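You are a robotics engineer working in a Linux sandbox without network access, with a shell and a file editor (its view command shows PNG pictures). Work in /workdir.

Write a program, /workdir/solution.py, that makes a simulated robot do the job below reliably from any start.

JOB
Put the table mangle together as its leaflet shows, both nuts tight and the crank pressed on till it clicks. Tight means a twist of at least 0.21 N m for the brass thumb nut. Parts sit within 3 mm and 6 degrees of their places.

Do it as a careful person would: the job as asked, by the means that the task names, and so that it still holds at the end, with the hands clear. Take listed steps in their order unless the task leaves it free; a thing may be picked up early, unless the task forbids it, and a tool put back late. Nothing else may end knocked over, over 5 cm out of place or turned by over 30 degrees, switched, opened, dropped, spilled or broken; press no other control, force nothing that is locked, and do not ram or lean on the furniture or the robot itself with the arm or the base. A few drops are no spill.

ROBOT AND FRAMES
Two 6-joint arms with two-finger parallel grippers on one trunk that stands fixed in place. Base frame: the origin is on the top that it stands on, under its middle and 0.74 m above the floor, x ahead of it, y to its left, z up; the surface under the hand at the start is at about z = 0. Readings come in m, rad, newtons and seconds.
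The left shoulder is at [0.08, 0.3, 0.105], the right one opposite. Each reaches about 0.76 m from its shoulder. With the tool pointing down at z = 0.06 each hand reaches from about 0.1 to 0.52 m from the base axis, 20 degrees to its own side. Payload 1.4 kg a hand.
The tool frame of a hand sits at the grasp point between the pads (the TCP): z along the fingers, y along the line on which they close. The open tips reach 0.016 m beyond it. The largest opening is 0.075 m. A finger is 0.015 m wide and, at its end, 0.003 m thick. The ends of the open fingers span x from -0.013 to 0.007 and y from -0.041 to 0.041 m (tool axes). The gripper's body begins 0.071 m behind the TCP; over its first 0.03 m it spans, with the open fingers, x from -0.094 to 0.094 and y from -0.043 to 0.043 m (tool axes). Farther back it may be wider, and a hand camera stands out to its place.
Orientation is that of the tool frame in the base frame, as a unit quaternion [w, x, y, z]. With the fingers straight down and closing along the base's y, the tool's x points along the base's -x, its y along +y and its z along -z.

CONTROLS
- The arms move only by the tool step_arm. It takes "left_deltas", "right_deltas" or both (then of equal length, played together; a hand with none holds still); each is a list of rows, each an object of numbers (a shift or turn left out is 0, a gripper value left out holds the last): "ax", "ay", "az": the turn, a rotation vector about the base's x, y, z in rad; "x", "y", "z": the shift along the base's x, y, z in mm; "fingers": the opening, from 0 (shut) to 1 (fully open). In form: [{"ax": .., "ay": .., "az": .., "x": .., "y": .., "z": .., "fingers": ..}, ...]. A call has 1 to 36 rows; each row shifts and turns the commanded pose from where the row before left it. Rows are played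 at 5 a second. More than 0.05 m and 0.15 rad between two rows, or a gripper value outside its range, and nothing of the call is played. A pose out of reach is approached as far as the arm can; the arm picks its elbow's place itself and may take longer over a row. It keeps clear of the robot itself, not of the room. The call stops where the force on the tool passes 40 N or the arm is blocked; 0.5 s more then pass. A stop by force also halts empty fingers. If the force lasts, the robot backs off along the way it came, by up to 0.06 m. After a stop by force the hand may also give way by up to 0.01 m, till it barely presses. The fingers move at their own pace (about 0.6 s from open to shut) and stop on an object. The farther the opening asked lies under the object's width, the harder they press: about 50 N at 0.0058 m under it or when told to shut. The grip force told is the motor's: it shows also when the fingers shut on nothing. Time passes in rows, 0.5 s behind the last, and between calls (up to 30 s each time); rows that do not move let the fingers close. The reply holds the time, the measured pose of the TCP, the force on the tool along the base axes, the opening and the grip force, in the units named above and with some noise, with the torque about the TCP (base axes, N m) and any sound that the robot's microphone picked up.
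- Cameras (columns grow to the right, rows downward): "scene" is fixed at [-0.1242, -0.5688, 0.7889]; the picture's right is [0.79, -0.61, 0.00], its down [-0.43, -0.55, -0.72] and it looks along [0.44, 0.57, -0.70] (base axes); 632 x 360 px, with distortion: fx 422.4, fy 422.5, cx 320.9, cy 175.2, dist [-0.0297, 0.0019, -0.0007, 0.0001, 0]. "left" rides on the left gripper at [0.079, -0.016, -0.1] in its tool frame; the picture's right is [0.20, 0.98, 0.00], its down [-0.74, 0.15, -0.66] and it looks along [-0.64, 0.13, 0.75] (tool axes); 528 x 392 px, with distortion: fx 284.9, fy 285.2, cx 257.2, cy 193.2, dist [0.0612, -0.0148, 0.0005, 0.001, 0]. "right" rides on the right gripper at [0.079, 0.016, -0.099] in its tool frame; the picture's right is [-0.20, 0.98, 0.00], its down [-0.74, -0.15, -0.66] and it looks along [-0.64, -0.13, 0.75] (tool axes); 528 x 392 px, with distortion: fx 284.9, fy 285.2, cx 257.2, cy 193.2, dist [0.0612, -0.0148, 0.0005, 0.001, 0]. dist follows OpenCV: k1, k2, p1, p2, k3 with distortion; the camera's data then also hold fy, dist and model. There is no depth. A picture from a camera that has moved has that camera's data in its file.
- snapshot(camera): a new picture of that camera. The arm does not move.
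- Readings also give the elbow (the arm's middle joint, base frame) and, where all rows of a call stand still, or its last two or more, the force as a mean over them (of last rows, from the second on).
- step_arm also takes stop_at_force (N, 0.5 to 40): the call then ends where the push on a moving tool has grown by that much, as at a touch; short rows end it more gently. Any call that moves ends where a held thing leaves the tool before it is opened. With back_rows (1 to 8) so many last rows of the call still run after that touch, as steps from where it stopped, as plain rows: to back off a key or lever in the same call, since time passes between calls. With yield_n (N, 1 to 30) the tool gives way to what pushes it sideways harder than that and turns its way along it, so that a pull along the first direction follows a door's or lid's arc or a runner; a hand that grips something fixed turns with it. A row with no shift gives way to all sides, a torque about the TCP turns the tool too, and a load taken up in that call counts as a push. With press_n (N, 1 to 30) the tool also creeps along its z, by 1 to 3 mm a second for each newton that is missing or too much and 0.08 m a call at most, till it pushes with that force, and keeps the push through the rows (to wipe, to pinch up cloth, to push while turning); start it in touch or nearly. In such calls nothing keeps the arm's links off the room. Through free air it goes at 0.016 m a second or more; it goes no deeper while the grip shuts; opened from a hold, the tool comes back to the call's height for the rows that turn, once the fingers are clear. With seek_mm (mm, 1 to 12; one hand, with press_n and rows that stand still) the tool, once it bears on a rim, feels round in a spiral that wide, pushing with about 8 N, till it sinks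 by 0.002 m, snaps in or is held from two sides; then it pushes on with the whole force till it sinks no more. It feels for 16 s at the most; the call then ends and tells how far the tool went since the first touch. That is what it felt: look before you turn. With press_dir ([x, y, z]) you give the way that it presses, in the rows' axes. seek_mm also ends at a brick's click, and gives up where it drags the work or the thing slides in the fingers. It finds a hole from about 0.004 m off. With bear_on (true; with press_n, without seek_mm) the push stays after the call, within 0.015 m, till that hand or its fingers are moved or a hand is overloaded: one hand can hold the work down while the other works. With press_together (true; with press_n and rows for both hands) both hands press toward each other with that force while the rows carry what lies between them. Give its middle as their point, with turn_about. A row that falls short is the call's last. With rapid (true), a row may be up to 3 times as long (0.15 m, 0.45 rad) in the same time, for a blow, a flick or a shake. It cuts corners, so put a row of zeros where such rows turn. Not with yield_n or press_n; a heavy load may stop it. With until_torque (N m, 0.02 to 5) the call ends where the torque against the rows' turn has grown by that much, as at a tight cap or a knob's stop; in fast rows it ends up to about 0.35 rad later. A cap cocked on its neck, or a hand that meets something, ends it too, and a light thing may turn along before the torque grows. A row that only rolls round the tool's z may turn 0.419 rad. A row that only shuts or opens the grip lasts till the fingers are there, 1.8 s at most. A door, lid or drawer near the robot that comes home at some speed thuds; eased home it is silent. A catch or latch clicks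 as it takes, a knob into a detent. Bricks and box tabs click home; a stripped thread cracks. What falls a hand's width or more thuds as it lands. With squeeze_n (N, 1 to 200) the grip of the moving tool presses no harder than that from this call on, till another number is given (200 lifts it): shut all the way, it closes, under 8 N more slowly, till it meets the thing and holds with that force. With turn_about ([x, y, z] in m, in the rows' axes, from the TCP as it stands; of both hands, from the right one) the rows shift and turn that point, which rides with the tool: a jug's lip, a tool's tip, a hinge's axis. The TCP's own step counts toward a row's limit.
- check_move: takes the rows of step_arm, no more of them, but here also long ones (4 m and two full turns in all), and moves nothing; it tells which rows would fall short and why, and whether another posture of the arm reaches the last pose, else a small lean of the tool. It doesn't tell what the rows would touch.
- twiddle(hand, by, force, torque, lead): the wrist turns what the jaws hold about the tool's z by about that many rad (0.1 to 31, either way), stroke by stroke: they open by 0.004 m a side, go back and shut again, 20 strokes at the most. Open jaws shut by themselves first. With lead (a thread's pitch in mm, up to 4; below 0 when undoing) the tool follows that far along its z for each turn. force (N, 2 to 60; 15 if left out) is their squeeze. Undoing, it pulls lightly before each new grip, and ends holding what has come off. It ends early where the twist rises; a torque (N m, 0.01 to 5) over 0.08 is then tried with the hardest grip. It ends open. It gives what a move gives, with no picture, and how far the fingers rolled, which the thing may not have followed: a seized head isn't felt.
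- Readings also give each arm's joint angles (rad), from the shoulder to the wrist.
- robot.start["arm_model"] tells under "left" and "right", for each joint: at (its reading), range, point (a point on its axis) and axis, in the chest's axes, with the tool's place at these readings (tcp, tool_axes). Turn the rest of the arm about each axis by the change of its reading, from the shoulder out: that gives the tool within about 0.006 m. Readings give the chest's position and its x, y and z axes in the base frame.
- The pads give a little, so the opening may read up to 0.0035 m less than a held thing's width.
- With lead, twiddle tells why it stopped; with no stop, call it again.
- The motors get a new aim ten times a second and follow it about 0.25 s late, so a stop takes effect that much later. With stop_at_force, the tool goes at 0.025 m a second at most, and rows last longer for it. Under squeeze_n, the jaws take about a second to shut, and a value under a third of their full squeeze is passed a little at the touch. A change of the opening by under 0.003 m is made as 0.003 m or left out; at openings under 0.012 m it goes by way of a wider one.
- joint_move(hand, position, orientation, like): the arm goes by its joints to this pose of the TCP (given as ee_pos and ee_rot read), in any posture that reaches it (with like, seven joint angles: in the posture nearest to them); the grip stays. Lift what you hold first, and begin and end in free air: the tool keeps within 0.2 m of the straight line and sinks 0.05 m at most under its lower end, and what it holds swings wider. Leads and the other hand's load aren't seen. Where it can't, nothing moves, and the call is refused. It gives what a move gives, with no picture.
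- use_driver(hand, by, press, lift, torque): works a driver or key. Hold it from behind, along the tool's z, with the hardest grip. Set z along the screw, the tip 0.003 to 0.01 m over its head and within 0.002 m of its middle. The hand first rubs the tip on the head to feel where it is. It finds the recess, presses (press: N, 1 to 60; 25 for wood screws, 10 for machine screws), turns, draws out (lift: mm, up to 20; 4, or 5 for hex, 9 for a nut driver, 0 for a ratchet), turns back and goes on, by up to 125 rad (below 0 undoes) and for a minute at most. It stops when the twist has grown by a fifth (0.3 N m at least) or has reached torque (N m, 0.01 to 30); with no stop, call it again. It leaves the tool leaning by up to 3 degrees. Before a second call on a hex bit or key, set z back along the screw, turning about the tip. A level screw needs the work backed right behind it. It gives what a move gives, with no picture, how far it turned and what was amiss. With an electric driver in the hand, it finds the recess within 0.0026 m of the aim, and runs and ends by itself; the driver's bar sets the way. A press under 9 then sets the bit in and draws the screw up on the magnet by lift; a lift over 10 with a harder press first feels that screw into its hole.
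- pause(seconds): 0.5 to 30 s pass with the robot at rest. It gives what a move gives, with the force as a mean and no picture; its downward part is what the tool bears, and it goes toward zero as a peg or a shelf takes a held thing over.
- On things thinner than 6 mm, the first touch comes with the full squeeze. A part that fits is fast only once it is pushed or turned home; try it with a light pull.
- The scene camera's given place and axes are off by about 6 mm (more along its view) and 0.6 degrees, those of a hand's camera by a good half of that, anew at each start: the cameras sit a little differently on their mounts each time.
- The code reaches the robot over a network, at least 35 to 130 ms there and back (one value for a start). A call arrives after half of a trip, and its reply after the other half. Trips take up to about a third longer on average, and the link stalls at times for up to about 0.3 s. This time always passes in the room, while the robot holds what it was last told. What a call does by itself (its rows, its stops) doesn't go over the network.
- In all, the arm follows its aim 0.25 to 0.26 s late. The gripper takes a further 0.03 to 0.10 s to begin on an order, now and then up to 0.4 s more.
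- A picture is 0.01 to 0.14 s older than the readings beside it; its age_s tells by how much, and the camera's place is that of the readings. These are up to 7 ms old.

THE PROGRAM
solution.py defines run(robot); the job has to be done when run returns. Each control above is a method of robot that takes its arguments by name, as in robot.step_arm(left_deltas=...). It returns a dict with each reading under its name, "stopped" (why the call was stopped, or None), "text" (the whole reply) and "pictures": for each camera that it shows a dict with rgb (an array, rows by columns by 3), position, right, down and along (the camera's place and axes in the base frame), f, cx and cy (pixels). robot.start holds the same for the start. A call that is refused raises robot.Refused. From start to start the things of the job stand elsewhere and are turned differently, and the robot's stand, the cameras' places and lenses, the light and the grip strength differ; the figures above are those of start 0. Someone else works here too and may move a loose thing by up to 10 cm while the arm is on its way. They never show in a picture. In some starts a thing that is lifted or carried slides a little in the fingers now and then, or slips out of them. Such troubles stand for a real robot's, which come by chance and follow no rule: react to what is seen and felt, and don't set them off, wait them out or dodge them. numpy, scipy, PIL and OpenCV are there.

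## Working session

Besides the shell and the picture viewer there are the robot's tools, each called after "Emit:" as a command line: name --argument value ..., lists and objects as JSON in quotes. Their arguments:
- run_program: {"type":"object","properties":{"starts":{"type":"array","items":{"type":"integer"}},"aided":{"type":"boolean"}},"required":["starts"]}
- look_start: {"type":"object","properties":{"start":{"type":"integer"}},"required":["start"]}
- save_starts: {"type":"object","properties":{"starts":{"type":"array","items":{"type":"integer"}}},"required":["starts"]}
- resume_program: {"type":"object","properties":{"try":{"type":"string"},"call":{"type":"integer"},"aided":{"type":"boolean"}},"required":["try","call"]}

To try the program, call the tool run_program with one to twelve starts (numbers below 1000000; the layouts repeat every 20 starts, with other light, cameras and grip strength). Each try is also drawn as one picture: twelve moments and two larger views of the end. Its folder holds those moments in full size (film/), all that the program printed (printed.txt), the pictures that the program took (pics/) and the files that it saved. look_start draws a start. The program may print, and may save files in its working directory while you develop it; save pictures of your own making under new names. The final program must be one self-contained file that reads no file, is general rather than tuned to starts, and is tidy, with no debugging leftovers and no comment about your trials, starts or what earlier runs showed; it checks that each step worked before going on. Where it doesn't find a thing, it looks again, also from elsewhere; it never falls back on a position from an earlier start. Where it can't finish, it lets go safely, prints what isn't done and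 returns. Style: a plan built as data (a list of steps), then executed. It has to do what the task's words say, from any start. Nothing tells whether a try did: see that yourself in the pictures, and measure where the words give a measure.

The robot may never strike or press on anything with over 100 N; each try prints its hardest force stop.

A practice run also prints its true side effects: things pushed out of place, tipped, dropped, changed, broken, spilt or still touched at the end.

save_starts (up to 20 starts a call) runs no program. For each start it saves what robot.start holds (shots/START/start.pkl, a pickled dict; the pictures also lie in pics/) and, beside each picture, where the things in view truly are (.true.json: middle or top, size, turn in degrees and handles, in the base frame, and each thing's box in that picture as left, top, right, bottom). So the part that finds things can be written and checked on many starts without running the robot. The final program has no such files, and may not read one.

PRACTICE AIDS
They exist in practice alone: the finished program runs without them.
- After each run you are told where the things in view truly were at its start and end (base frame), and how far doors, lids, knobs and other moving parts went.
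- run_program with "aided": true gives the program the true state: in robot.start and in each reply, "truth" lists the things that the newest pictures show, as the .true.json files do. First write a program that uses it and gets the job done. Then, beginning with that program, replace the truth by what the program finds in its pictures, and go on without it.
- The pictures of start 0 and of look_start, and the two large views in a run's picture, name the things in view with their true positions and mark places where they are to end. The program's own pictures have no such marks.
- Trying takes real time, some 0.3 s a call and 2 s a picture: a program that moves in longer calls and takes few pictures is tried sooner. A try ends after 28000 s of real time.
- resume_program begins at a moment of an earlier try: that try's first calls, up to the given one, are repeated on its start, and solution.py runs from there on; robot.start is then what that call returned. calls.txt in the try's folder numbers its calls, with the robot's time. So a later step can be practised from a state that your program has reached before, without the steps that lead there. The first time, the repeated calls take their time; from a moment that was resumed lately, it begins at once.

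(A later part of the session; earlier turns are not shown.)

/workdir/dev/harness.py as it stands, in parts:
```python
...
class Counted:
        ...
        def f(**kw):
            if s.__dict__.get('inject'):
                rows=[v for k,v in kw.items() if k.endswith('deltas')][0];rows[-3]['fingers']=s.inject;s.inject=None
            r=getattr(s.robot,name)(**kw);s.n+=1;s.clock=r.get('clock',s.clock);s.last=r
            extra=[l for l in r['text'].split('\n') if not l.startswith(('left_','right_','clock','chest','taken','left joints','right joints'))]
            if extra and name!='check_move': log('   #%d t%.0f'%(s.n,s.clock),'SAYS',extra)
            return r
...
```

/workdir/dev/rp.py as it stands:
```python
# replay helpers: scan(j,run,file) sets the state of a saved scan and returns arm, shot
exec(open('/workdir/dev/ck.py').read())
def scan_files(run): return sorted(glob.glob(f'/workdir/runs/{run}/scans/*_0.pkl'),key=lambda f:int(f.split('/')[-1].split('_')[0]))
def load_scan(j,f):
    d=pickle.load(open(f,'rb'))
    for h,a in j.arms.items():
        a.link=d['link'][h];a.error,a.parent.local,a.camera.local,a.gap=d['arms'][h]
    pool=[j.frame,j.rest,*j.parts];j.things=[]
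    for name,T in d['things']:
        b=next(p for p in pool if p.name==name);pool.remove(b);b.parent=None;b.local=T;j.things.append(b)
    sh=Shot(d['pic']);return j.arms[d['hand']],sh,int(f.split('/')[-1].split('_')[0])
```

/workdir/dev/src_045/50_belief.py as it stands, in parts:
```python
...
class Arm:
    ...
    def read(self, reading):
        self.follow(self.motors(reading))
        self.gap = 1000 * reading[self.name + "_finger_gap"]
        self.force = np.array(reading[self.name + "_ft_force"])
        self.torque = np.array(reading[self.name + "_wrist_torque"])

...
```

```bash
cd /workdir && sed -n '/fingers #49/,/TROUBLE #56/p;/fingers #67/,/TROUBLE #81/p' runs/050_start829/log.txt | sed 's/ dq.* F/ F/' | cut -c1-130; cat > /tmp/t.py <<'EOF'
__name__='x';exec(open('/workdir/dev/z1.py').read())
ims=[]
fs=sorted(glob.glob('/workdir/runs/050_start829/fits/*.pic'))
fs=[f for f in sorted(glob.glob('/workdir/runs/050_start829/pics/*left.png'))]
print([f.split('/')[-1][:-9] for f in fs])
k=[i for i,f in enumerate(fs)][-15:]
sel=[fs[i] for i in (k[0],k[1],k[2],k[6],k[7],k[8])]
ims=[(255*(cv2.imread(f)[::-1,::-1]/255)**.7).astype(np.uint8) for f in sel]
cv2.imwrite('/tmp/a.png',np.vstack([np.hstack(ims[:3]),np.hstack(ims[3:])]))
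EOF
OMP_NUM_THREADS=1 python3 /tmp/t.py
```

```text
      fingers #49 l to 25: 25.1 {} 0.0 
      play #51 l 36 off [ 0.2  1.5 -0.4] F [-0.9  1.9 -0.2] W 0.00
    #52 l frame sup 0.49 n 221 fit [ 0.8 -0.8  0.7] [-0.  -0.1  0.1]
    #52 l top beam sup 0.66 n 152 fit [-0.9 -0.7 -0.7] [ 0.2 -0.4  0.2]
      play #53 l 3 off [ 0.6 -1.3  4.5] F [ 0.4 -1.   3.3] W 0.00
    #54 l frame sup 0.46 n 202 fit [ 0.8  0.3 -0.3] [-0.   0.   0.1]
    #54 l top beam sup 0.49 n 130 fit [-0.9 -0.  -1. ] [ 0.2 -0.4  0.1]
      play #55 l 3 off [ 6.6 -5.1 19.1] F [-3.4  1.5  9.4] W 0.00
    #56 l frame sup 0.52 n 199 fit [ 1.1  1.3 -0.9] [-0.1 -0.1  0.2]
    STRAYED top beam 0.77 [-8.8 -4.1 -6.6] [-1.8  0.3  1.7]
    #56 l top beam sup 0.77 n 133 fit [-8.8 -4.1 -6.6] [-1.8  0.3  1.7]
TROUBLE #56 fit the top beam: the top beam is not where it was
      fingers #67 l to 25: 25.5 {} 0.0 
      play #69 l 36 off [3.1 2.1 0.7] F [ 0.2 -3.6  1.2] W 0.00
      play #70 l 1 off [ 0.4 -0.1  0.4] F [-0.3  0.8  1.3] W 0.00
    #71 l frame sup 0.50 n 214 fit [ 0.6 -0.2  0.6] [-0.1 -0.1  0.2]
    #71 l top beam sup 0.68 n 146 fit [-0.5 -0.8 -1. ] [-0.  -0.4  0. ]
      play #72 l 3 off [ 0.2 -1.2  5.2] F [-1.1  3.7  2.2] W 0.00
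    #73 l frame sup 0.56 n 182 fit [ 0.4  0.1 -0.1] [0. 0. 0.]
    #73 l top beam sup 0.69 n 129 fit [ 0.9  1.  -1.3] [-0.2 -0.7  0. ]
      play #74 l 3 off [ 2.5 -2.3 21.2] F [-9.4  2.1 12.2] W 0.00
    #75 l frame sup 0.60 n 186 fit [ 0.6  1.  -1.4] [-0.   0.1  0.2]
    #75 l top beam sup 0.81 n 97 fit [-3.2 -2.7 -2. ] [-0.5  0.4  0.1]
      play #76 l 4 off [ 1.3 -2.6 24. ] F [-15.1   1.9  17.3] W 0.00
      play #77 l 4 off [ 1.3 -2.6 24. ] F [-13.    3.3  15.7] W 0.00
      play #78 l 4 off [ 1.3 -2.6 23.8] F [-12.4   4.9  16.6] W 0.00
      play #79 l 3 off [ 1.4 -2.5 23.8] F [-13.9   2.9  15.9] W 0.00
      play #80 l 3 off [ 1.8 -2.3 23.6] F [-13.6   5.   17.4] W 0.00
      play #81 l 3 off [ 1.7 -2.2 23.6] F [-13.8   3.9  16.8] W 0.00
TROUBLE #81 fit the top beam: the fingers do not get round the top beam
['572', '574', '576', '586', '589', '592', '594', '596', '613', '615', '617', '619', '624', '626', '628', '634', '636', '638', '644', '646', '648', '660', '662', '664', '667', '669', '672']
```

View /tmp/a.png

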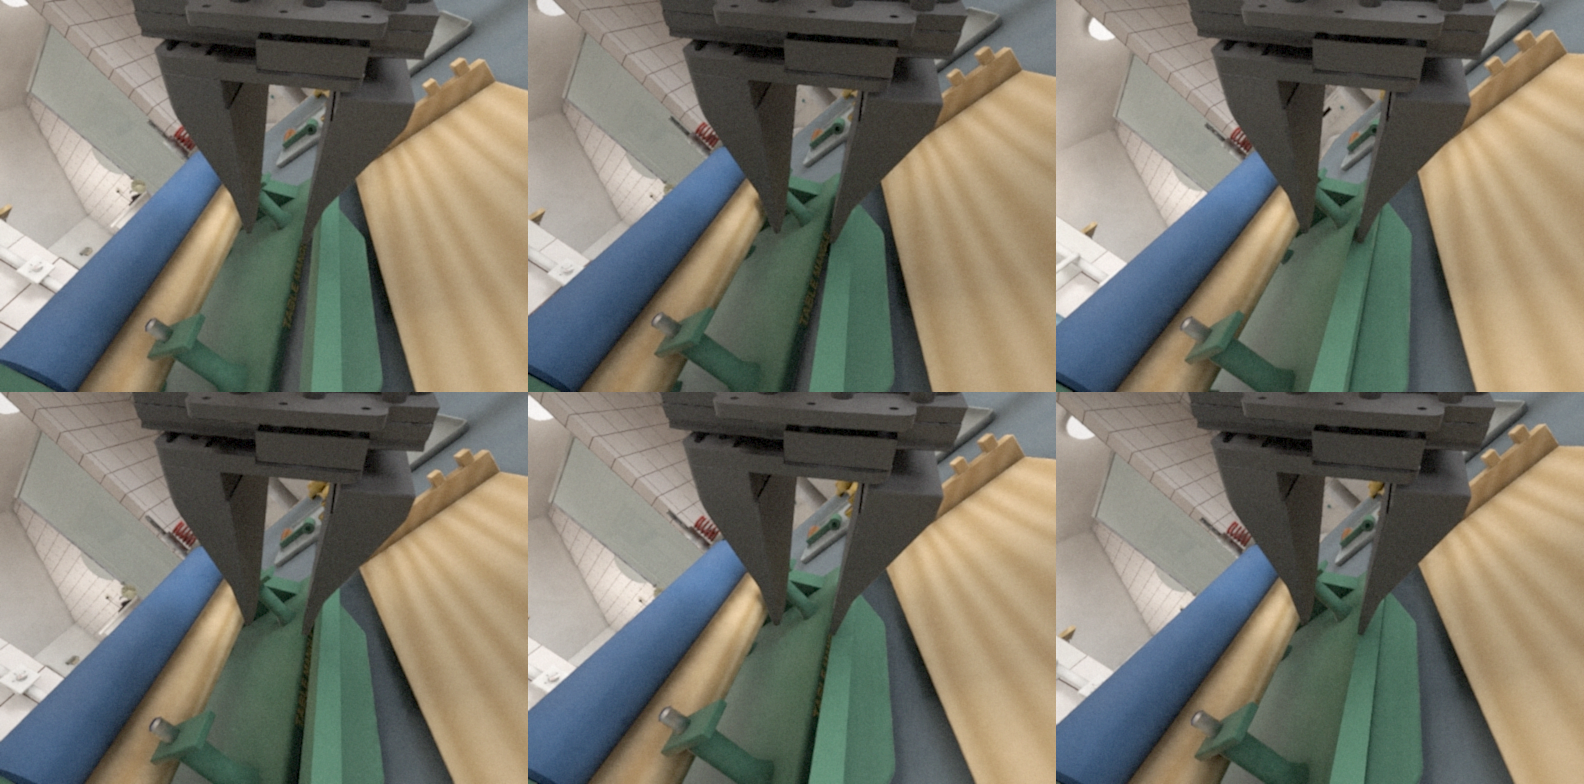

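```bash
cd /workdir && ls src dev | head -100 && wc -l src/* && grep -n "def pick\|def plan_turn\|def raised\|def overturned\|def needs_turning\|def aslant\|def plan_pick\|def holds" src/*
```

```text
dev:
again.py
ba0.py
bench.py
bev.py
bset.py
cams004.pkl
ck.py
cm.py
cm2.py
col.py
drop.py
e1.py
e2.py
e3.py
e4.py
e5.py
ev.py
ev2.py
ev3.py
f2.py
f3.py
f4.py
f5.py
f6.py
fake.py
feas.py
final.py
final_034.py
final_045.py
fing.py
four.py
fr.pkl
fr.py
frfit.py
g1.py
gm.py
harness.py
hp.py
kc.pkl
kc.py
kc2.py
kin0.py
lay.py
lg.sh
lib.py
lie.py
lint.py
lm.py
m.py
main.py
mk.sh
models.py
mont.py
onrest.py
ov0.py
parts.py
res1.py
rp.py
sf.py
sol_024.py
sol_025.py
sol_026.py
sol_027.py
sol_028.py
src_025b
src_026
src_027
src_033
src_034
src_040
src_045
ss.py
stf.py
sub.py
toss.py
toss2.py
tr.sh
tri.py
truth.py
vl.py
w1.py
w2.py
w3.py
x1.py
x2.py
x3.py
x4.py
x5.py
x6.py
x7.py
x8.py
xlib.py
y1.py
y2.py
y3.py
y4.py
y5.py
y6.py
y7.py
   302 src/10_geometry.py
    93 src/20_models.py
   264 src/30_vision.py
    57 src/35_table.py
   117 src/40_arm.py
   239 src/50_belief.py
   183 src/60_planning.py
   328 src/65_grasping.py
   241 src/70_robot.py
   526 src/75_finding.py
   549 src/80_handling.py
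   164 src/85_fastening.py
    67 src/90_plan.py
  3130 total
src/30_vision.py:180:def pick_peaks(places, peaks, expected, width):
src/65_grasping.py:215:def raised(arm, tools, height):
src/65_grasping.py:223:def holds(space, kind, grasps, pose, way, floor=0.0, opening=OPENING):
src/65_grasping.py:276:def aslant(kind):
src/65_grasping.py:282:def overturned(kind, pose):
src/65_grasping.py:286:def needs_turning(part):
src/80_handling.py:69:    def pick(self, part, hold):
src/80_handling.py:288:    def picks(self, part):
src/80_handling.py:339:    def plan_turn(self, part):
```

```bash
cd /workdir && cat src/80_handling.py
```

```text
# ----------------------------------------------------------------------------
# Handling parts
# ----------------------------------------------------------------------------

SLIDING = sigmas((1.5, 0.1, 1.5), (0.2, 2.5, 0.2))
RETREAT = shift(z=-45)
NUDGES = (70.0, 45.0, 22.0)
SNAG = Rod((0, -30, 13), (0, 30, 13), 2, "")
# A feed board with one end on the roller rest's lugs leaves room for a hand that comes in low.
RAMP, RAMP_Y = shift(z=22.7) @ turn(X, -9.6 * DEG), 40.3
Errand = namedtuple("Errand", "part seat hand index")
Shove = namedtuple("Shove", "start way press")
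PECKS = [(0, 0), (0, 0), (1, 0), (-1, 0), (0, 1), (0, -1), (1, 1), (-1, -1), (1, -1), (-1, 1)]


def seated_doubt(seat):
    return sigmas(0.7 + 2.8 * np.abs(seat.out), (2, 2 + 6 * abs(seat.out[1]), 2))


def sits(part, seat):
    """Is a part as near to its seat as the eye can tell? It cannot be too deep, and a crank may swing."""
    home = part.kind.nearest(seat.pose, part.local)
    off = apply(part.local, part.kind.middle) - apply(home, part.kind.middle)
    if part.kind is CRANKS:
        return (part.local - home)[:3, 3] @ seat.out < 9 and part.local[1, 1] > math.cos(12 * DEG)
    worst = max(off @ seat.out, np.linalg.norm(np.cross(off, seat.out)))
    return worst < 3.2 and apart(part.local, home)[1] < 6.5 * DEG


def likest_grasp(kind, tool):
    return int((np.array([apart(other, tool) for other in kind.tools]) @ (1, 40)).argmin())


def roomy(space, loads):
    """Which of some lying parts, each given by its points, have room round them."""
    return space.tree.query(loads + 22 * Z, distance_upper_bound=30)[0].min(1) > 18


def former_places(part, space):
    """Level poses with room for a flat part, round those where it lies or has lain."""
    kind, spots = part.kind, []
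    for pose in part.berths + [part.local] * (part.parent is None):
        level = shift(*apply(pose, kind.middle)[:2], bottom(kind, pose)) @ turn(Z, math.atan2(-pose[0, 1], pose[1, 1]))
        spots += [level @ turn(Z, angle) @ shift(x) for angle in np.arange(0, 360, 15) * DEG for x in (0, -12, 12)]
    spots = np.array(spots)
    return spots[roomy(space, apply(spots @ kind.rests[0], kind.load))]


def shoves(part, move):
    """The shoves of the shut fingertips that shift a lying part: from behind, or bearing down on a small one."""
    points = apply(part.placed(), part.kind.solid.surface)
    way, offsets, low, high = unit(move), (points - part.middle) * (1, 1, 0), points[:, 2].min(), points[:, 2].max()
    back = part.middle + way * (offsets @ way)[np.linalg.norm(np.cross(offsets, way), axis=1) < 12].min(initial=0)
    for gap, z in ((13, low + 6), (8, max(high - 9, low + 8)), (24, low + 6)):
        yield Shove(np.r_[(back - gap * way)[:2], z], move + 0.6 * gap * way, 0.0)
    if part.kind.size < 50:
        yield Shove(np.r_[part.middle[:2], high + 4], move, 5.0)


class Fitter(Finder):
    """Picks parts up, passes them on and puts them into their seats."""

    def __init__(self, robot, kinds):
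        super().__init__(robot, kinds)
        self.errand, self.uneven, self.snags = None, [], []

    def pick(self, part, hold):
        arm, grasp, kind = hold.arm, hold.grasp, part.kind
        self.park(self.other(arm))
        self.travel(arm, hold.joints[-1], hold.gap)

        def tool(height):
            return raised(arm, kind.nearest(part.placed(), hold.pose) @ grasp.tool, height)

        arm.escape = arm.placed()
        for height in (22, 3, 0):
            seen = self.look(arm, part)
            distance, angle = apart(tool(0), hold.pose @ grasp.tool)
            if (not seen and height > 0) or distance > 10 or angle > 15 * DEG:
                raise Trouble(f"the {part.name} is not where it was")
            self.straight(arm, tool(height))
        if self.settle(arm, tool(0), 0.7) > 3:
            self.mark_snag(arm, part)
            raise Trouble(f"the fingers do not get round the {part.name}")
        part.in_the_open = False
        part.local = kind.nearest(part.placed(), hold.pose)
        part.berths.append(part.local)
        self.grip(arm, part, grasp)
        self.shift_weight(arm, kind.weight)
        self.straight(arm, raised(arm, arm.placed(), LIFT), 5)
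        arm.escape = None
        self.check_load(arm)

    def mark_snag(self, arm, part):
        """The fingertips have met something unknown beside a part, such as a tray's rim."""
        if part.upset and part.kind.size < 100:
            self.snags.append(SNAG.moved(arm.placed()))

    def grip(self, arm, part, grasp):
        """Shut the fingers on a part, which turns and moves into the middle between the pads."""
        self.set_fingers(arm, 0, squeeze_n=part.kind.squeeze)
        if not -4.5 < arm.gap - grasp.width < 1 + part.kind.size / 150:
            if 0 < arm.gap - grasp.width < 6:
                self.mark_snag(arm, part)
            self.set_fingers(arm, max(arm.gap + 6, grasp.width + OPENING))
            raise Trouble(f"the fingers did not close on the {part.name} as they should")
        off = as_motion(relative(arm, part) @ grasp.tool) * (1, 0, 1, 0, 1, 0)
        self.suppose(part, arm, motion(off) @ inverse(grasp.tool), sigmas((1.5, 0.25, 1.5), (0.6, 3, 0.6)))
        arm.load, arm.grasp, part.upset = part, grasp, False

    def shift_weight(self, arm, weight):
        """Take a load's weight on or off, without moving the tool."""
        point, change = apply(arm.load.local, arm.load.kind.middle), weight - arm.weight
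        arm.bear(weight, point)
        if abs(change) > 1:
            leads = np.outer(np.linspace(-0.75, 0, 4), arm.lead(arm.joints, change * Z, point))
            self.play(arm, [arm.joints] * 4, free=False, leads=leads)

    def check_load(self, arm):
        if arm.gap < arm.grasp.width - 5:
            raise Dropped(f"the {arm.load.name} has slipped out")
        self.belief.widen(arm.load, arm.load.wobble(SLIDING))
        self.look(arm, arm.load)

    def release(self, arm, parent, pose, sigma, opening=7):
        self.shift_weight(arm, 0)
        part, arm.load = arm.load, None
        self.set_fingers(arm, arm.gap + opening)
        self.suppose(part, parent, pose, sigma)

    def seating(self, hold, seat, distance):
        """The tool's pose that has the held part at a distance from its seat, leaning no more than it must."""
        arm, frame = hold.arm, self.frame.placed()
        chosen, most, onward = seat.attitudes[hold.attitude]
        grip = inverse(frame @ chosen) @ hold.pose
        grip = arm.load.kind.nearest(np.eye(4), grip) @ inverse(arm.load.local)
        ahead = frame @ shift(*distance * seat.out)
        for pose, cost, _ in seat.attitudes:
            if cost < most and not len(onward):
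                joints = arm.solve(ahead @ pose @ grip)
                if arm.room(joints) > 0.025 and self.space(arm).clearance(joints, arm.gap) > 1.5:
                    return ahead @ pose @ grip
        return ahead @ chosen @ grip

    def work_in(self, arm, tool, out):
        """Push the tool toward a pose, circling once if it sticks; tells how far it is still short of it."""
        u, v = across(out)
        self.straight(arm, tool, 2, free=False)
        self.note('work', arm, tool)
        if (arm.placed() - tool)[:3, 3] @ out > 3:
            angles = np.linspace(0, 4 * math.pi, 17)[1:]
            steps = [3.5 * math.sin(angle / 4) * (math.cos(angle) * u + math.sin(angle) * v) for angle in angles]
            self.play(arm, arm.solve(np.array([shift(*step) @ tool for step in steps])), free=False)
            self.note('work', arm, tool)
        return (arm.placed() - tool)[:3, 3] @ out

    def enter(self, hold, seat):
        """Bring the held part into its seat; returns the arms that have it in sight."""
        arm, part, axes = hold.arm, hold.arm.load, self.frame.placed()[:3, :3]
        out = axes @ seat.out
        self.make_room(arm)
        self.travel(arm, arm.solve(self.seating(hold, seat, seat.hover)))
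        arm.escape = arm.placed()
        self.check_load(arm)
        high = min(seat.entry + 12, seat.hover)
        self.straight(arm, self.seating(hold, seat, high))
        self.look(arm, part)
        tools = [self.seating(hold, seat, distance) for distance in spread(seat.release, seat.hover, 35)]
        onward = [shift(*axes @ step) @ tools[0] for step in seat.attitudes[hold.attitude].onward]
        coming = arm.solve(np.array([*tools, *onward, *(tool @ RETREAT for tool in onward[-1:])]))
        coming = coming[np.isfinite(coming).all(1)]
        watchers = [arm, self.other(arm)] if self.view(self.other(arm), part, coming=coming) else [arm]
        bumps = 0
        for aside in PECKS:
            if arm.room(arm.solve(self.seating(hold, seat, seat.entry))) < 0.01:
                raise Trouble(f"the {part.name} has turned too far in the fingers")
            for distance in (high, seat.entry + 5):
                self.straight(arm, self.seating(hold, seat, distance))
                for watcher in watchers:
                    self.look(watcher, part)
            offset = shift(*seat.play * np.dot(aside, across(out)))
            above = offset @ self.seating(hold, seat, seat.entry + 3)
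            self.straight(arm, above)
            self.settle(arm, above, 0.7, 3, out)
            self.note('above', arm, above)
            if (arm.placed() - above)[:3, 3] @ out > 6:
                bumps += 1
                if bumps > 1:
                    break
                self.belief.widen(part, part.straying())
                continue
            for distance in spread(seat.entry - 6, min(seat.release, seat.entry - 6), 12):
                short = self.work_in(arm, offset @ self.seating(hold, seat, distance), out)
                if short > 3:
                    break
            if distance + short < seat.enough + 1:
                return watchers
            self.belief.widen(part, part.wobble(SLIDING))
        raise Trouble(f"the {part.name} does not go in")

    def let_down(self, arm, seat):
        """Lower a crank that is on its shaft by the handle, which turns between the pads, till it hangs."""
        frame, start = self.frame.placed(), arm.placed()
        angle = as_motion(inverse(seat.pose) @ relative(self.frame, arm.load))[4]
        arc = np.array([apply(frame @ seat.pose @ turn(Y, step), HANDLE) for step in spread(angle, 0, 4 * DEG)])
        tools = np.array([shift(*step) @ start for step in arc - arc[0] + 2 * frame[:3, 1]])
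        self.set_fingers(arm, 0, squeeze_n=6)
        self.play(arm, arm.solve(tools), free=False)
        self.note('down', arm, tools[-1])

    def insert(self, hold, seat):
        """Put the held part into its seat and let go; tells whether it was then seen."""
        arm, part = hold.arm, hold.arm.load
        self.clicks = 0
        watchers = self.enter(hold, seat)
        for watcher in watchers:
            self.look(watcher, part)
        self.save_rel('in', part)
        if len(seat.attitudes[hold.attitude].onward):
            self.let_down(arm, seat)
            away = arm.placed() @ RETREAT
        else:
            away = self.seating(hold, seat, max(seat.hover, seat.release + 30))
            away = away if arm.room(arm.solve(away)) > 0.02 else self.seating(hold, seat, seat.hover)
        self.release(arm, self.frame, part.kind.nearest(seat.pose, relative(self.frame, part)), seated_doubt(seat))
        part.seat = seat
        self.straight(arm, away)
        arm.escape = None
        return any([self.look(watcher, part) for watcher in watchers])

    def confirm(self, part, seen):
        """Make sure by eye that a part sits in its seat; one that does not counts as loose again."""
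        seat, taken, amiss = part.seat, {hand: [] for hand in SIDE}, []
        nearer = self.nearer_arm(apply(self.frame.placed(), seat.pose[:3, 3]) - 0.5 * self.frame.local[:3, 3])
        for arm in (None, nearer, self.other(nearer), nearer, self.other(nearer)):
            if arm is not None:
                self.suppose(part, self.frame, part.kind.nearest(seat.pose, part.local), seated_doubt(seat))
                self.park(self.other(arm))
                seen = self.inspect(arm, part, taken[arm.name])
                taken[arm.name].append(arm.joints)
            self.save_rel('seat %s' % seen, part)
            if seen and sits(part, seat):
                self.suppose(part, self.frame, part.kind.nearest(seat.pose, part.local), sigmas(0.7, 1))
                return
            if seen:
                amiss.append(part.placed())
            if len(amiss) == 3:
                break
        part.seat, part.upset = None, True
        self.suppose(part, None, amiss[-1] if amiss else part.placed(), sigmas(2, 3))
        if not amiss:
            self.miss(part)
        raise Trouble(f"the {part.name} does not sit in its place")

    def put_down(self, arm, hold):
        part, leaning = arm.load, hold.pose @ hold.grasp.tool @ arm.load.local
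        pose = shift(z=bottom(part.kind, hold.pose) - bottom(part.kind, leaning)) @ leaning

        def tool(height):
            return raised(arm, pose @ inverse(part.local), height)

        self.make_room(arm)
        self.travel(arm, arm.solve(tool(LIFT)))
        arm.escape = arm.placed()
        self.check_load(arm)
        self.straight(arm, tool(10))
        self.settle(arm, tool(8), 0.8, 3)
        self.straight(arm, tool(-2), 2, free=False)
        short = (arm.placed() - tool(0))[2, 3]
        if short > 5.5 + self.attempt:
            self.uneven.append(apply(hold.pose, part.kind.middle)[:2])
            raise Trouble(f"there is something under the {part.name}")
        tips = short > 5.5 or apart(pose, hold.pose)[1] > 4 * DEG or needs_turning(part)
        self.release(arm, None, hold.pose, sigmas((1.5, 1.5, 0.4), (0.2, 0.2, 2)), 12)
        self.straight(arm, raised(arm, arm.placed(), LIFT))
        arm.escape, part.in_the_open, part.upset = None, True, tips
        self.look(arm, part)

    def holder(self, part):
        """The number of the arm that holds a part and that of the grasp most like the present one, or None."""
        for hand, arm in enumerate(self.arms.values()):
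            if arm.load is part:
                return hand, likest_grasp(part.kind, inverse(part.local))
        return None

    def picks(self, part):
        """For each arm, its holds on a lying part. If need be the fingers open less, and wedge two rollers apart."""
        wary = 0 if part.in_the_open else 2.5
        grasps = dict(enumerate(grasp._replace(cost=grasp.cost + wary * grasp.swivels) for grasp in part.kind.grasps))
        rollers = [other for other in self.parts if other.kind in ROLLERS and not other.seat and other in self.things]
        for opening, yielding in [(OPENING, [part]), (NARROW, [part])] + [(NARROW, rollers)] * (part in rollers):
            spaces = [self.space(arm, yielding, parked=True) for arm in self.arms.values()]
            for space in spaces:
                space.zones += [ROLLER_CORE.moved(other.placed()) for other in yielding if other is not part]
                space.zones += self.snags if part.upset else []
            found = [lifting_holds(space, part.kind, grasps, part.placed(), 0, opening) for space in spaces]
            if any(found) or not part.upset:
                break
        return found

    def plan_moves(self, part, seat):
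        """The first pair of holds on a part's cheapest way to its seat, and whether that pair gets it there."""
        kind, count, held = part.kind, len(part.kind.grasps), self.holder(part)
        spaces = [self.space(arm, (part,), parked=True) for arm in self.arms.values()]
        grasps = [dict(enumerate(kind.grasps)) for _ in spaces]
        picks = [{}, {}] if held else self.picks(part)
        if held:
            picks[held[0]][held[1]] = Hold(0.0, part.parent)
            grasps[held[0]][held[1]] = part.parent.grasp._replace(tool=inverse(part.local))
        places = [seating_holds(space, kind, each, self.frame.placed(), seat) for space, each in zip(spaces, grasps)]
        first, last = (np.concatenate([hold_costs(kind, found) for found in ends]) + part.setbacks.ravel()
                       for ends in (picks, places))
        leans = np.kron(np.eye(2), kind.leans - UNFIT) + UNFIT
        cost, chain, stops = cheapest_chain(first, [], last, leans)
        if cost > (UNFIT - 1 if kind in ROLLERS else 1.5):
            poses, between = self.resting_places(part, spaces[0])
            checked = {}
            while True:
                cost, chain, stops = cheapest_chain(first, between, last, leans)
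                open_ends = {(stops[k // 2], link // count) for k, link in enumerate(chain[1:])} - set(checked)
                if not open_ends:
                    break
                for stop, hand in open_ends:
                    row = between[stop, hand * count:(hand + 1) * count]
                    likely = {index: grasps[hand][index] for index in np.flatnonzero(row < UNFIT)}
                    checked[stop, hand] = lifting_holds(spaces[hand], kind, likely, poses[stop])
                    row[:] = np.maximum(row, hold_costs(kind, checked[stop, hand]))
        if cost >= UNFIT:
            self.errand = Errand(part, seat, *held) if held else None
            raise Hemmed(f"no way to bring the {part.name} to its place")
        hand, index = divmod(chain[0], count)
        self.planned(cost, chain, stops, count, stops and poses, picks[hand][index], places[chain[-1] // count][chain[-1] % count])
        self.errand = Errand(part, seat, hand, index)
        place = checked[stops[0], hand][chain[1] % count] if stops else places[hand][index]
        return picks[hand][index], place, not stops

    def plan_turn(self, part):
        """The holds for taking up an overturned flat part and for letting it go aslant."""
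        kind, plans, self.errand = EDGEWAYS[part.kind], [], None
        for arm in [part.parent] if self.holder(part) else self.arms.values():
            space, grasps = self.space(arm, (part,), parked=True), dict(enumerate(kind.grasps))
            if arm.load is part:
                index = likest_grasp(kind, inverse(part.local))
                picks = {index: Hold(0.0, arm, arm.grasp._replace(tool=inverse(part.local)))}
            else:
                picks = {index: hold for opening in (NARROW, OPENING)
                         for index, hold in lifting_holds(space, kind, grasps, part.local, 0, opening).items()}
            spots = self.even(np.vstack([next(self.flat_places(part, space))[1], former_places(part, space)]))
            for lie in aslant(kind):
                costs = rough_costs(arm, kind, lie, spots) + hold_costs(kind, picks)
                for row in np.argsort(costs.min(1))[:25]:
                    likely = {index: picks[index].grasp for index in np.flatnonzero(costs[row] < UNFIT)}
                    places = lifting_holds(space, kind, likely, spots[row] @ lie)
                    plans += [(picks[index], place) for index, place in places.items()]
        if not plans:
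            raise Hemmed(f"no way to turn the {part.name} over")
        return *min(plans, key=lambda plan: plan[0].cost + plan[1].cost + DICE.uniform(0, 0.1)), False

    def even(self, spots):
        """The spots without those where something has been in the way."""
        return spots[cdist(spots[:, :2, 3], [(np.inf, np.inf), *self.uneven]).min(1) > 30]

    def resting_places(self, part, space):
        """Poses in which a part can be put down to be taken anew, and the rough cost of each grasp there."""
        kind, poses, costs = part.kind, [], []
        for rest, spots in self.roller_places(kind) if kind in ROLLERS else self.flat_places(part, space):
            spots = self.even(spots)
            poses += list(spots @ rest)
            detours = np.linalg.norm(spots[:, :3, 3] - part.middle, axis=1, keepdims=True) / 3000
            costs.append(detours + np.hstack([rough_costs(arm, kind, rest, spots) for arm in self.arms.values()]))
        return poses, np.vstack(costs)

    def roller_places(self, kind):
        free = [pose @ shift(z=-22) for pose in self.cradles() if not self.clashes(kind, pose)]
        yield kind.rests[0], np.reshape(free, (-1, 4, 4))

    def flat_places(self, part, space):
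        """For each way that a part can lie: level poses on the table, the roller rest or the frame with room for it."""
        kind, frame, rest = part.kind, self.frame.placed(), self.rest.placed()
        points = [point for point in self.ground.spots() if np.linalg.norm(point - frame[:3, 3]) < 520]
        points += [apply(frame, BASE_TOP * Z)]
        points += [apply(rest, (0, y, REST_TOP)) for y in (-60, 0, 60) if self.rest in self.things]
        upright = part.parent is None and kind.rests[0][2, :3] @ part.placed()[2, :3] > 0.9
        for lie in kind.rests[:1 if upright or kind in EDGEWAYS else 3]:
            spots = np.array([shift(*point) @ turn(Z, angle) for point in points for angle in kind.headings(lie, 22.5)])
            load = apply(spots @ lie, kind.load)
            free = roomy(space, load)
            if kind.size > 50:
                free &= (self.ground.flat_at(load) | (spots[:, 2, 3:] > 1)).all(1)
            yield lie, spots[free]
        if kind is BOARDS and self.rest in self.things:
            spots = np.array([rest @ turn(Z, end) @ shift(side * CRADLE_X, -RAMP_Y)
                              for end in (0, math.pi) for side in BOTH])
            yield from [(RAMP @ turn(Z, angle), spots) for angle in (0, math.pi)]

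    def open_moves(self, part):
        """The level shifts by which a lying part can be pushed, those that lead to the most room first."""
        kind, pose, moves = part.kind, part.placed(), []
        spaces = [self.space(arm, (part,), parked=True) for arm in self.arms.values()]
        some = dict(enumerate(kind.grasps[::5 if kind.order > 2 else 2]))
        for length, angle in product(NUDGES, heading(self.frame.local) + np.arange(0, 360, 22.5) * DEG):
            way = turn(Z, angle)[:3, 0]
            swept = np.vstack([apply(pose, kind.load) + 5 * Z + distance * way for distance in spread(12, length, 10)])
            if all(thing.distance(swept).min() > -2 for thing in self.things if thing is not part):
                end = shift(*length * way) @ pose
                middle = apply(end, kind.middle)
                choice = sum(len(lifting_holds(space, kind, some, end)) for space in spaces)
                room = min(spaces[0].tree.query(middle + 30 * Z, distance_upper_bound=80)[0], 80)
                outward = max(arm_span(middle) - 450, 0) + max(middle[0] - 540, 0)
                moves.append((math.log(1 + choice) + (room - outward) / 40 + DICE.uniform(0, 0.3), length * way))
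        return [move for _, move in sorted(moves, key=lambda each: -each[0])]

    def plan_nudge(self, part):
        """A shift that takes a part into the open, the shove for it, the arm that makes it and its tool's first pose."""
        spaces = [(self.space(arm, parked=True), self.space(arm, (part,), parked=True)) for arm in self.arms.values()]
        for move in self.open_moves(part):
            for shove, (before, after) in product(shoves(part, move), spaces):
                arm, tools = before.arm, pokes(shove.start, -Z)
                middles, ends = shift(*shove.way / 2) @ tools, shift(*shove.way) @ tools
                paths = np.stack([tools, ends, middles, tools @ RETREAT, ends @ RETREAT], 1)
                stages = list(enumerate((before, after, after, before, after)))
                for stage, space in stages:
                    paths = paths[space.admits(paths[:, stage])]
                joints = arm.solve(paths)
                costs = strain(joints[:, 0], arm.room(joints).min(1), paths[:, 0])
                costs += 0.5 * (paths[:, 0, :3, 0] @ unit(move)) ** 2
                for row in np.argsort(costs)[:min(60, (costs < UNFIT).sum())]:
                    if all(space.clearance(joints[row, stage], 0) > 0.9 for stage, space in stages):
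                        return move, shove, arm, paths[row, 0]
        raise Trouble(f"the {part.name} can neither be taken nor pushed")

    def nudge(self, part):
        """Push or drag a part that no hand can take to where there is more room round it."""
        move, shove, arm, tool = self.plan_nudge(part)
        self.park(self.other(arm))
        self.travel(arm, arm.solve(tool @ RETREAT), 0)
        arm.escape, expected = arm.placed(), part.middle
        self.look(arm, part)
        tool = shift(*part.middle - expected) @ tool
        self.straight(arm, tool, 5)
        self.settle(arm, tool, 1, 2)
        self.note('nudge', arm, tool)
        self.suppose(part, None, shift(*move) @ part.placed(), sigmas(8, 10))
        shares = np.r_[0, 0, spread(0, 1, 4 / np.linalg.norm(shove.way))]
        path = arm.solve(np.array([shift(*share * shove.way) @ tool for share in shares]))
        self.play(arm, path, free=False, leads=arm.lead(arm.joints, -shove.press * Z, FINGERTIP))
        self.note('nudge', arm, shift(*shove.way) @ tool)
        self.straight(arm, shift(*shove.way - 3 * unit(move)) @ tool @ RETREAT, free=False)
        arm.escape = None

    def bring(self, part, seat):
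        """Get a part into a hand that can put it into its seat; returns the hold there."""
        for move in range(14):
            if self.holder(part) is None and (move == 0 or part.upset):
                self.locate(part)
            try:
                if self.holder(part) is None and part.upset and part.kind in MIX_UPS:
                    self.find_top(part)
                pick, place, final = self.plan_turn(part) if needs_turning(part) else self.plan_moves(part, seat)
            except Hemmed:
                if part.upset and part.parent is None:
                    self.nudge(part)
                part.upset = True
                raise
            if pick.arm.load is None:
                self.pick(part, pick)
            elif final:
                return place
            else:
                self.put_down(pick.arm, place)
                self.errand = None
        raise Trouble("too many moves")

    def fit(self, kind, seat):
        """Put a part of a kind into a seat."""
        def fitness(part):
            span = np.linalg.norm(part.middle - apply(self.frame.placed(), seat.pose[:3, 3]))
            return part.seat is not seat, self.holder(part) is None, part.tries // 2, part not in self.things, span

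        part = min((part for part in self.parts if part.kind is kind and part.seat in (None, seat)), key=fitness)
        part.tries += 1
        self.confirm(part, part.seat is None and self.insert(self.bring(part, seat), seat))
        self.errand = None

    def recover(self, dropped):
        """After a trouble: take stock of what the hands hold, and back them out into free air."""
        for arm in self.arms.values():
            part = arm.load
            if part is not None and (dropped or arm.gap < arm.grasp.width - 5):
                arm.load = None
                arm.bear(0.0, np.zeros(3))
                self.lose(part)
                self.set_fingers(arm, arm.grasp.width + 6)
            if arm.escape is not None:
                escape, arm.escape = arm.escape, None
                if arm.load is None and arm.gap > 3:
                    self.set_fingers(arm, arm.gap + 5)
                self.straight(arm, escape, free=False)
            self.unwedge(arm)
        if self.errand is not None:
            part, _, hand, index = self.errand
            gaps = np.array([apart(tool, part.kind.tools[index]) for tool in part.kind.tools])
            part.setbacks[hand] += 0.35 * np.exp(-gaps @ (0.1, 5))
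            part.upset |= part.parent is None
            if self.holder(part) and part.setbacks[hand, index] > 0.6:
                self.set_aside(part.parent)

    def unwedge(self, arm):
        """Raise a hand that has no room to move off in."""
        space, above = self.space(arm), raised(arm, arm.placed(), 25)
        if space.clearance(arm.joints, arm.gap, arm.burden) < 2 and arm.room(arm.solve(above)) > 0.02:
            before, after = space.clearance(np.array([arm.joints, arm.solve(above)]), arm.gap)
            if after >= min(before, 5):
                self.straight(arm, above, 4, free=False)

    def lose(self, part):
        """A part has fallen: into its seat if it was right over it, else to somewhere below."""
        pose, seat = relative(self.frame, part), self.errand and self.errand.seat
        if seat and np.linalg.norm(np.cross((pose - seat.pose)[:3, 3], seat.out)) < 8:
            self.suppose(part, self.frame, part.kind.nearest(seat.pose, pose), seated_doubt(seat))
            part.seat = seat
        else:
            self.suppose(part, None, part.placed(), sigmas(20, 20))
            self.miss(part)

    def set_aside(self, arm):
        """Put down what a hand holds wherever there is room, if need be from just above."""
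        part, (hand, index) = arm.load, self.holder(arm.load)
        space, grasps = self.space(arm), {index: arm.grasp._replace(tool=inverse(part.local))}
        poses, costs = self.resting_places(part, space)
        stops = np.argsort(costs[:, hand * len(part.kind.grasps) + index], kind="stable")
        for height, stop in product((0, 8, 20), [*stops[:25], *DICE.permutation(stops)[:60]]):
            for hold in lifting_holds(space, part.kind, grasps, poses[stop], height).values():
                self.put_down(arm, hold)
                part.upset = True
                return
        raise Trouble(f"no room to put the {part.name} down")

    def withdraw(self):
        """Empty the hands and take them away from the work."""
        for arm in self.arms.values():
            if arm.load is not None:
                self.set_aside(arm)
        for arm in self.arms.values():
            self.make_room(arm)
        for arm in self.arms.values():
            self.park(arm)
```

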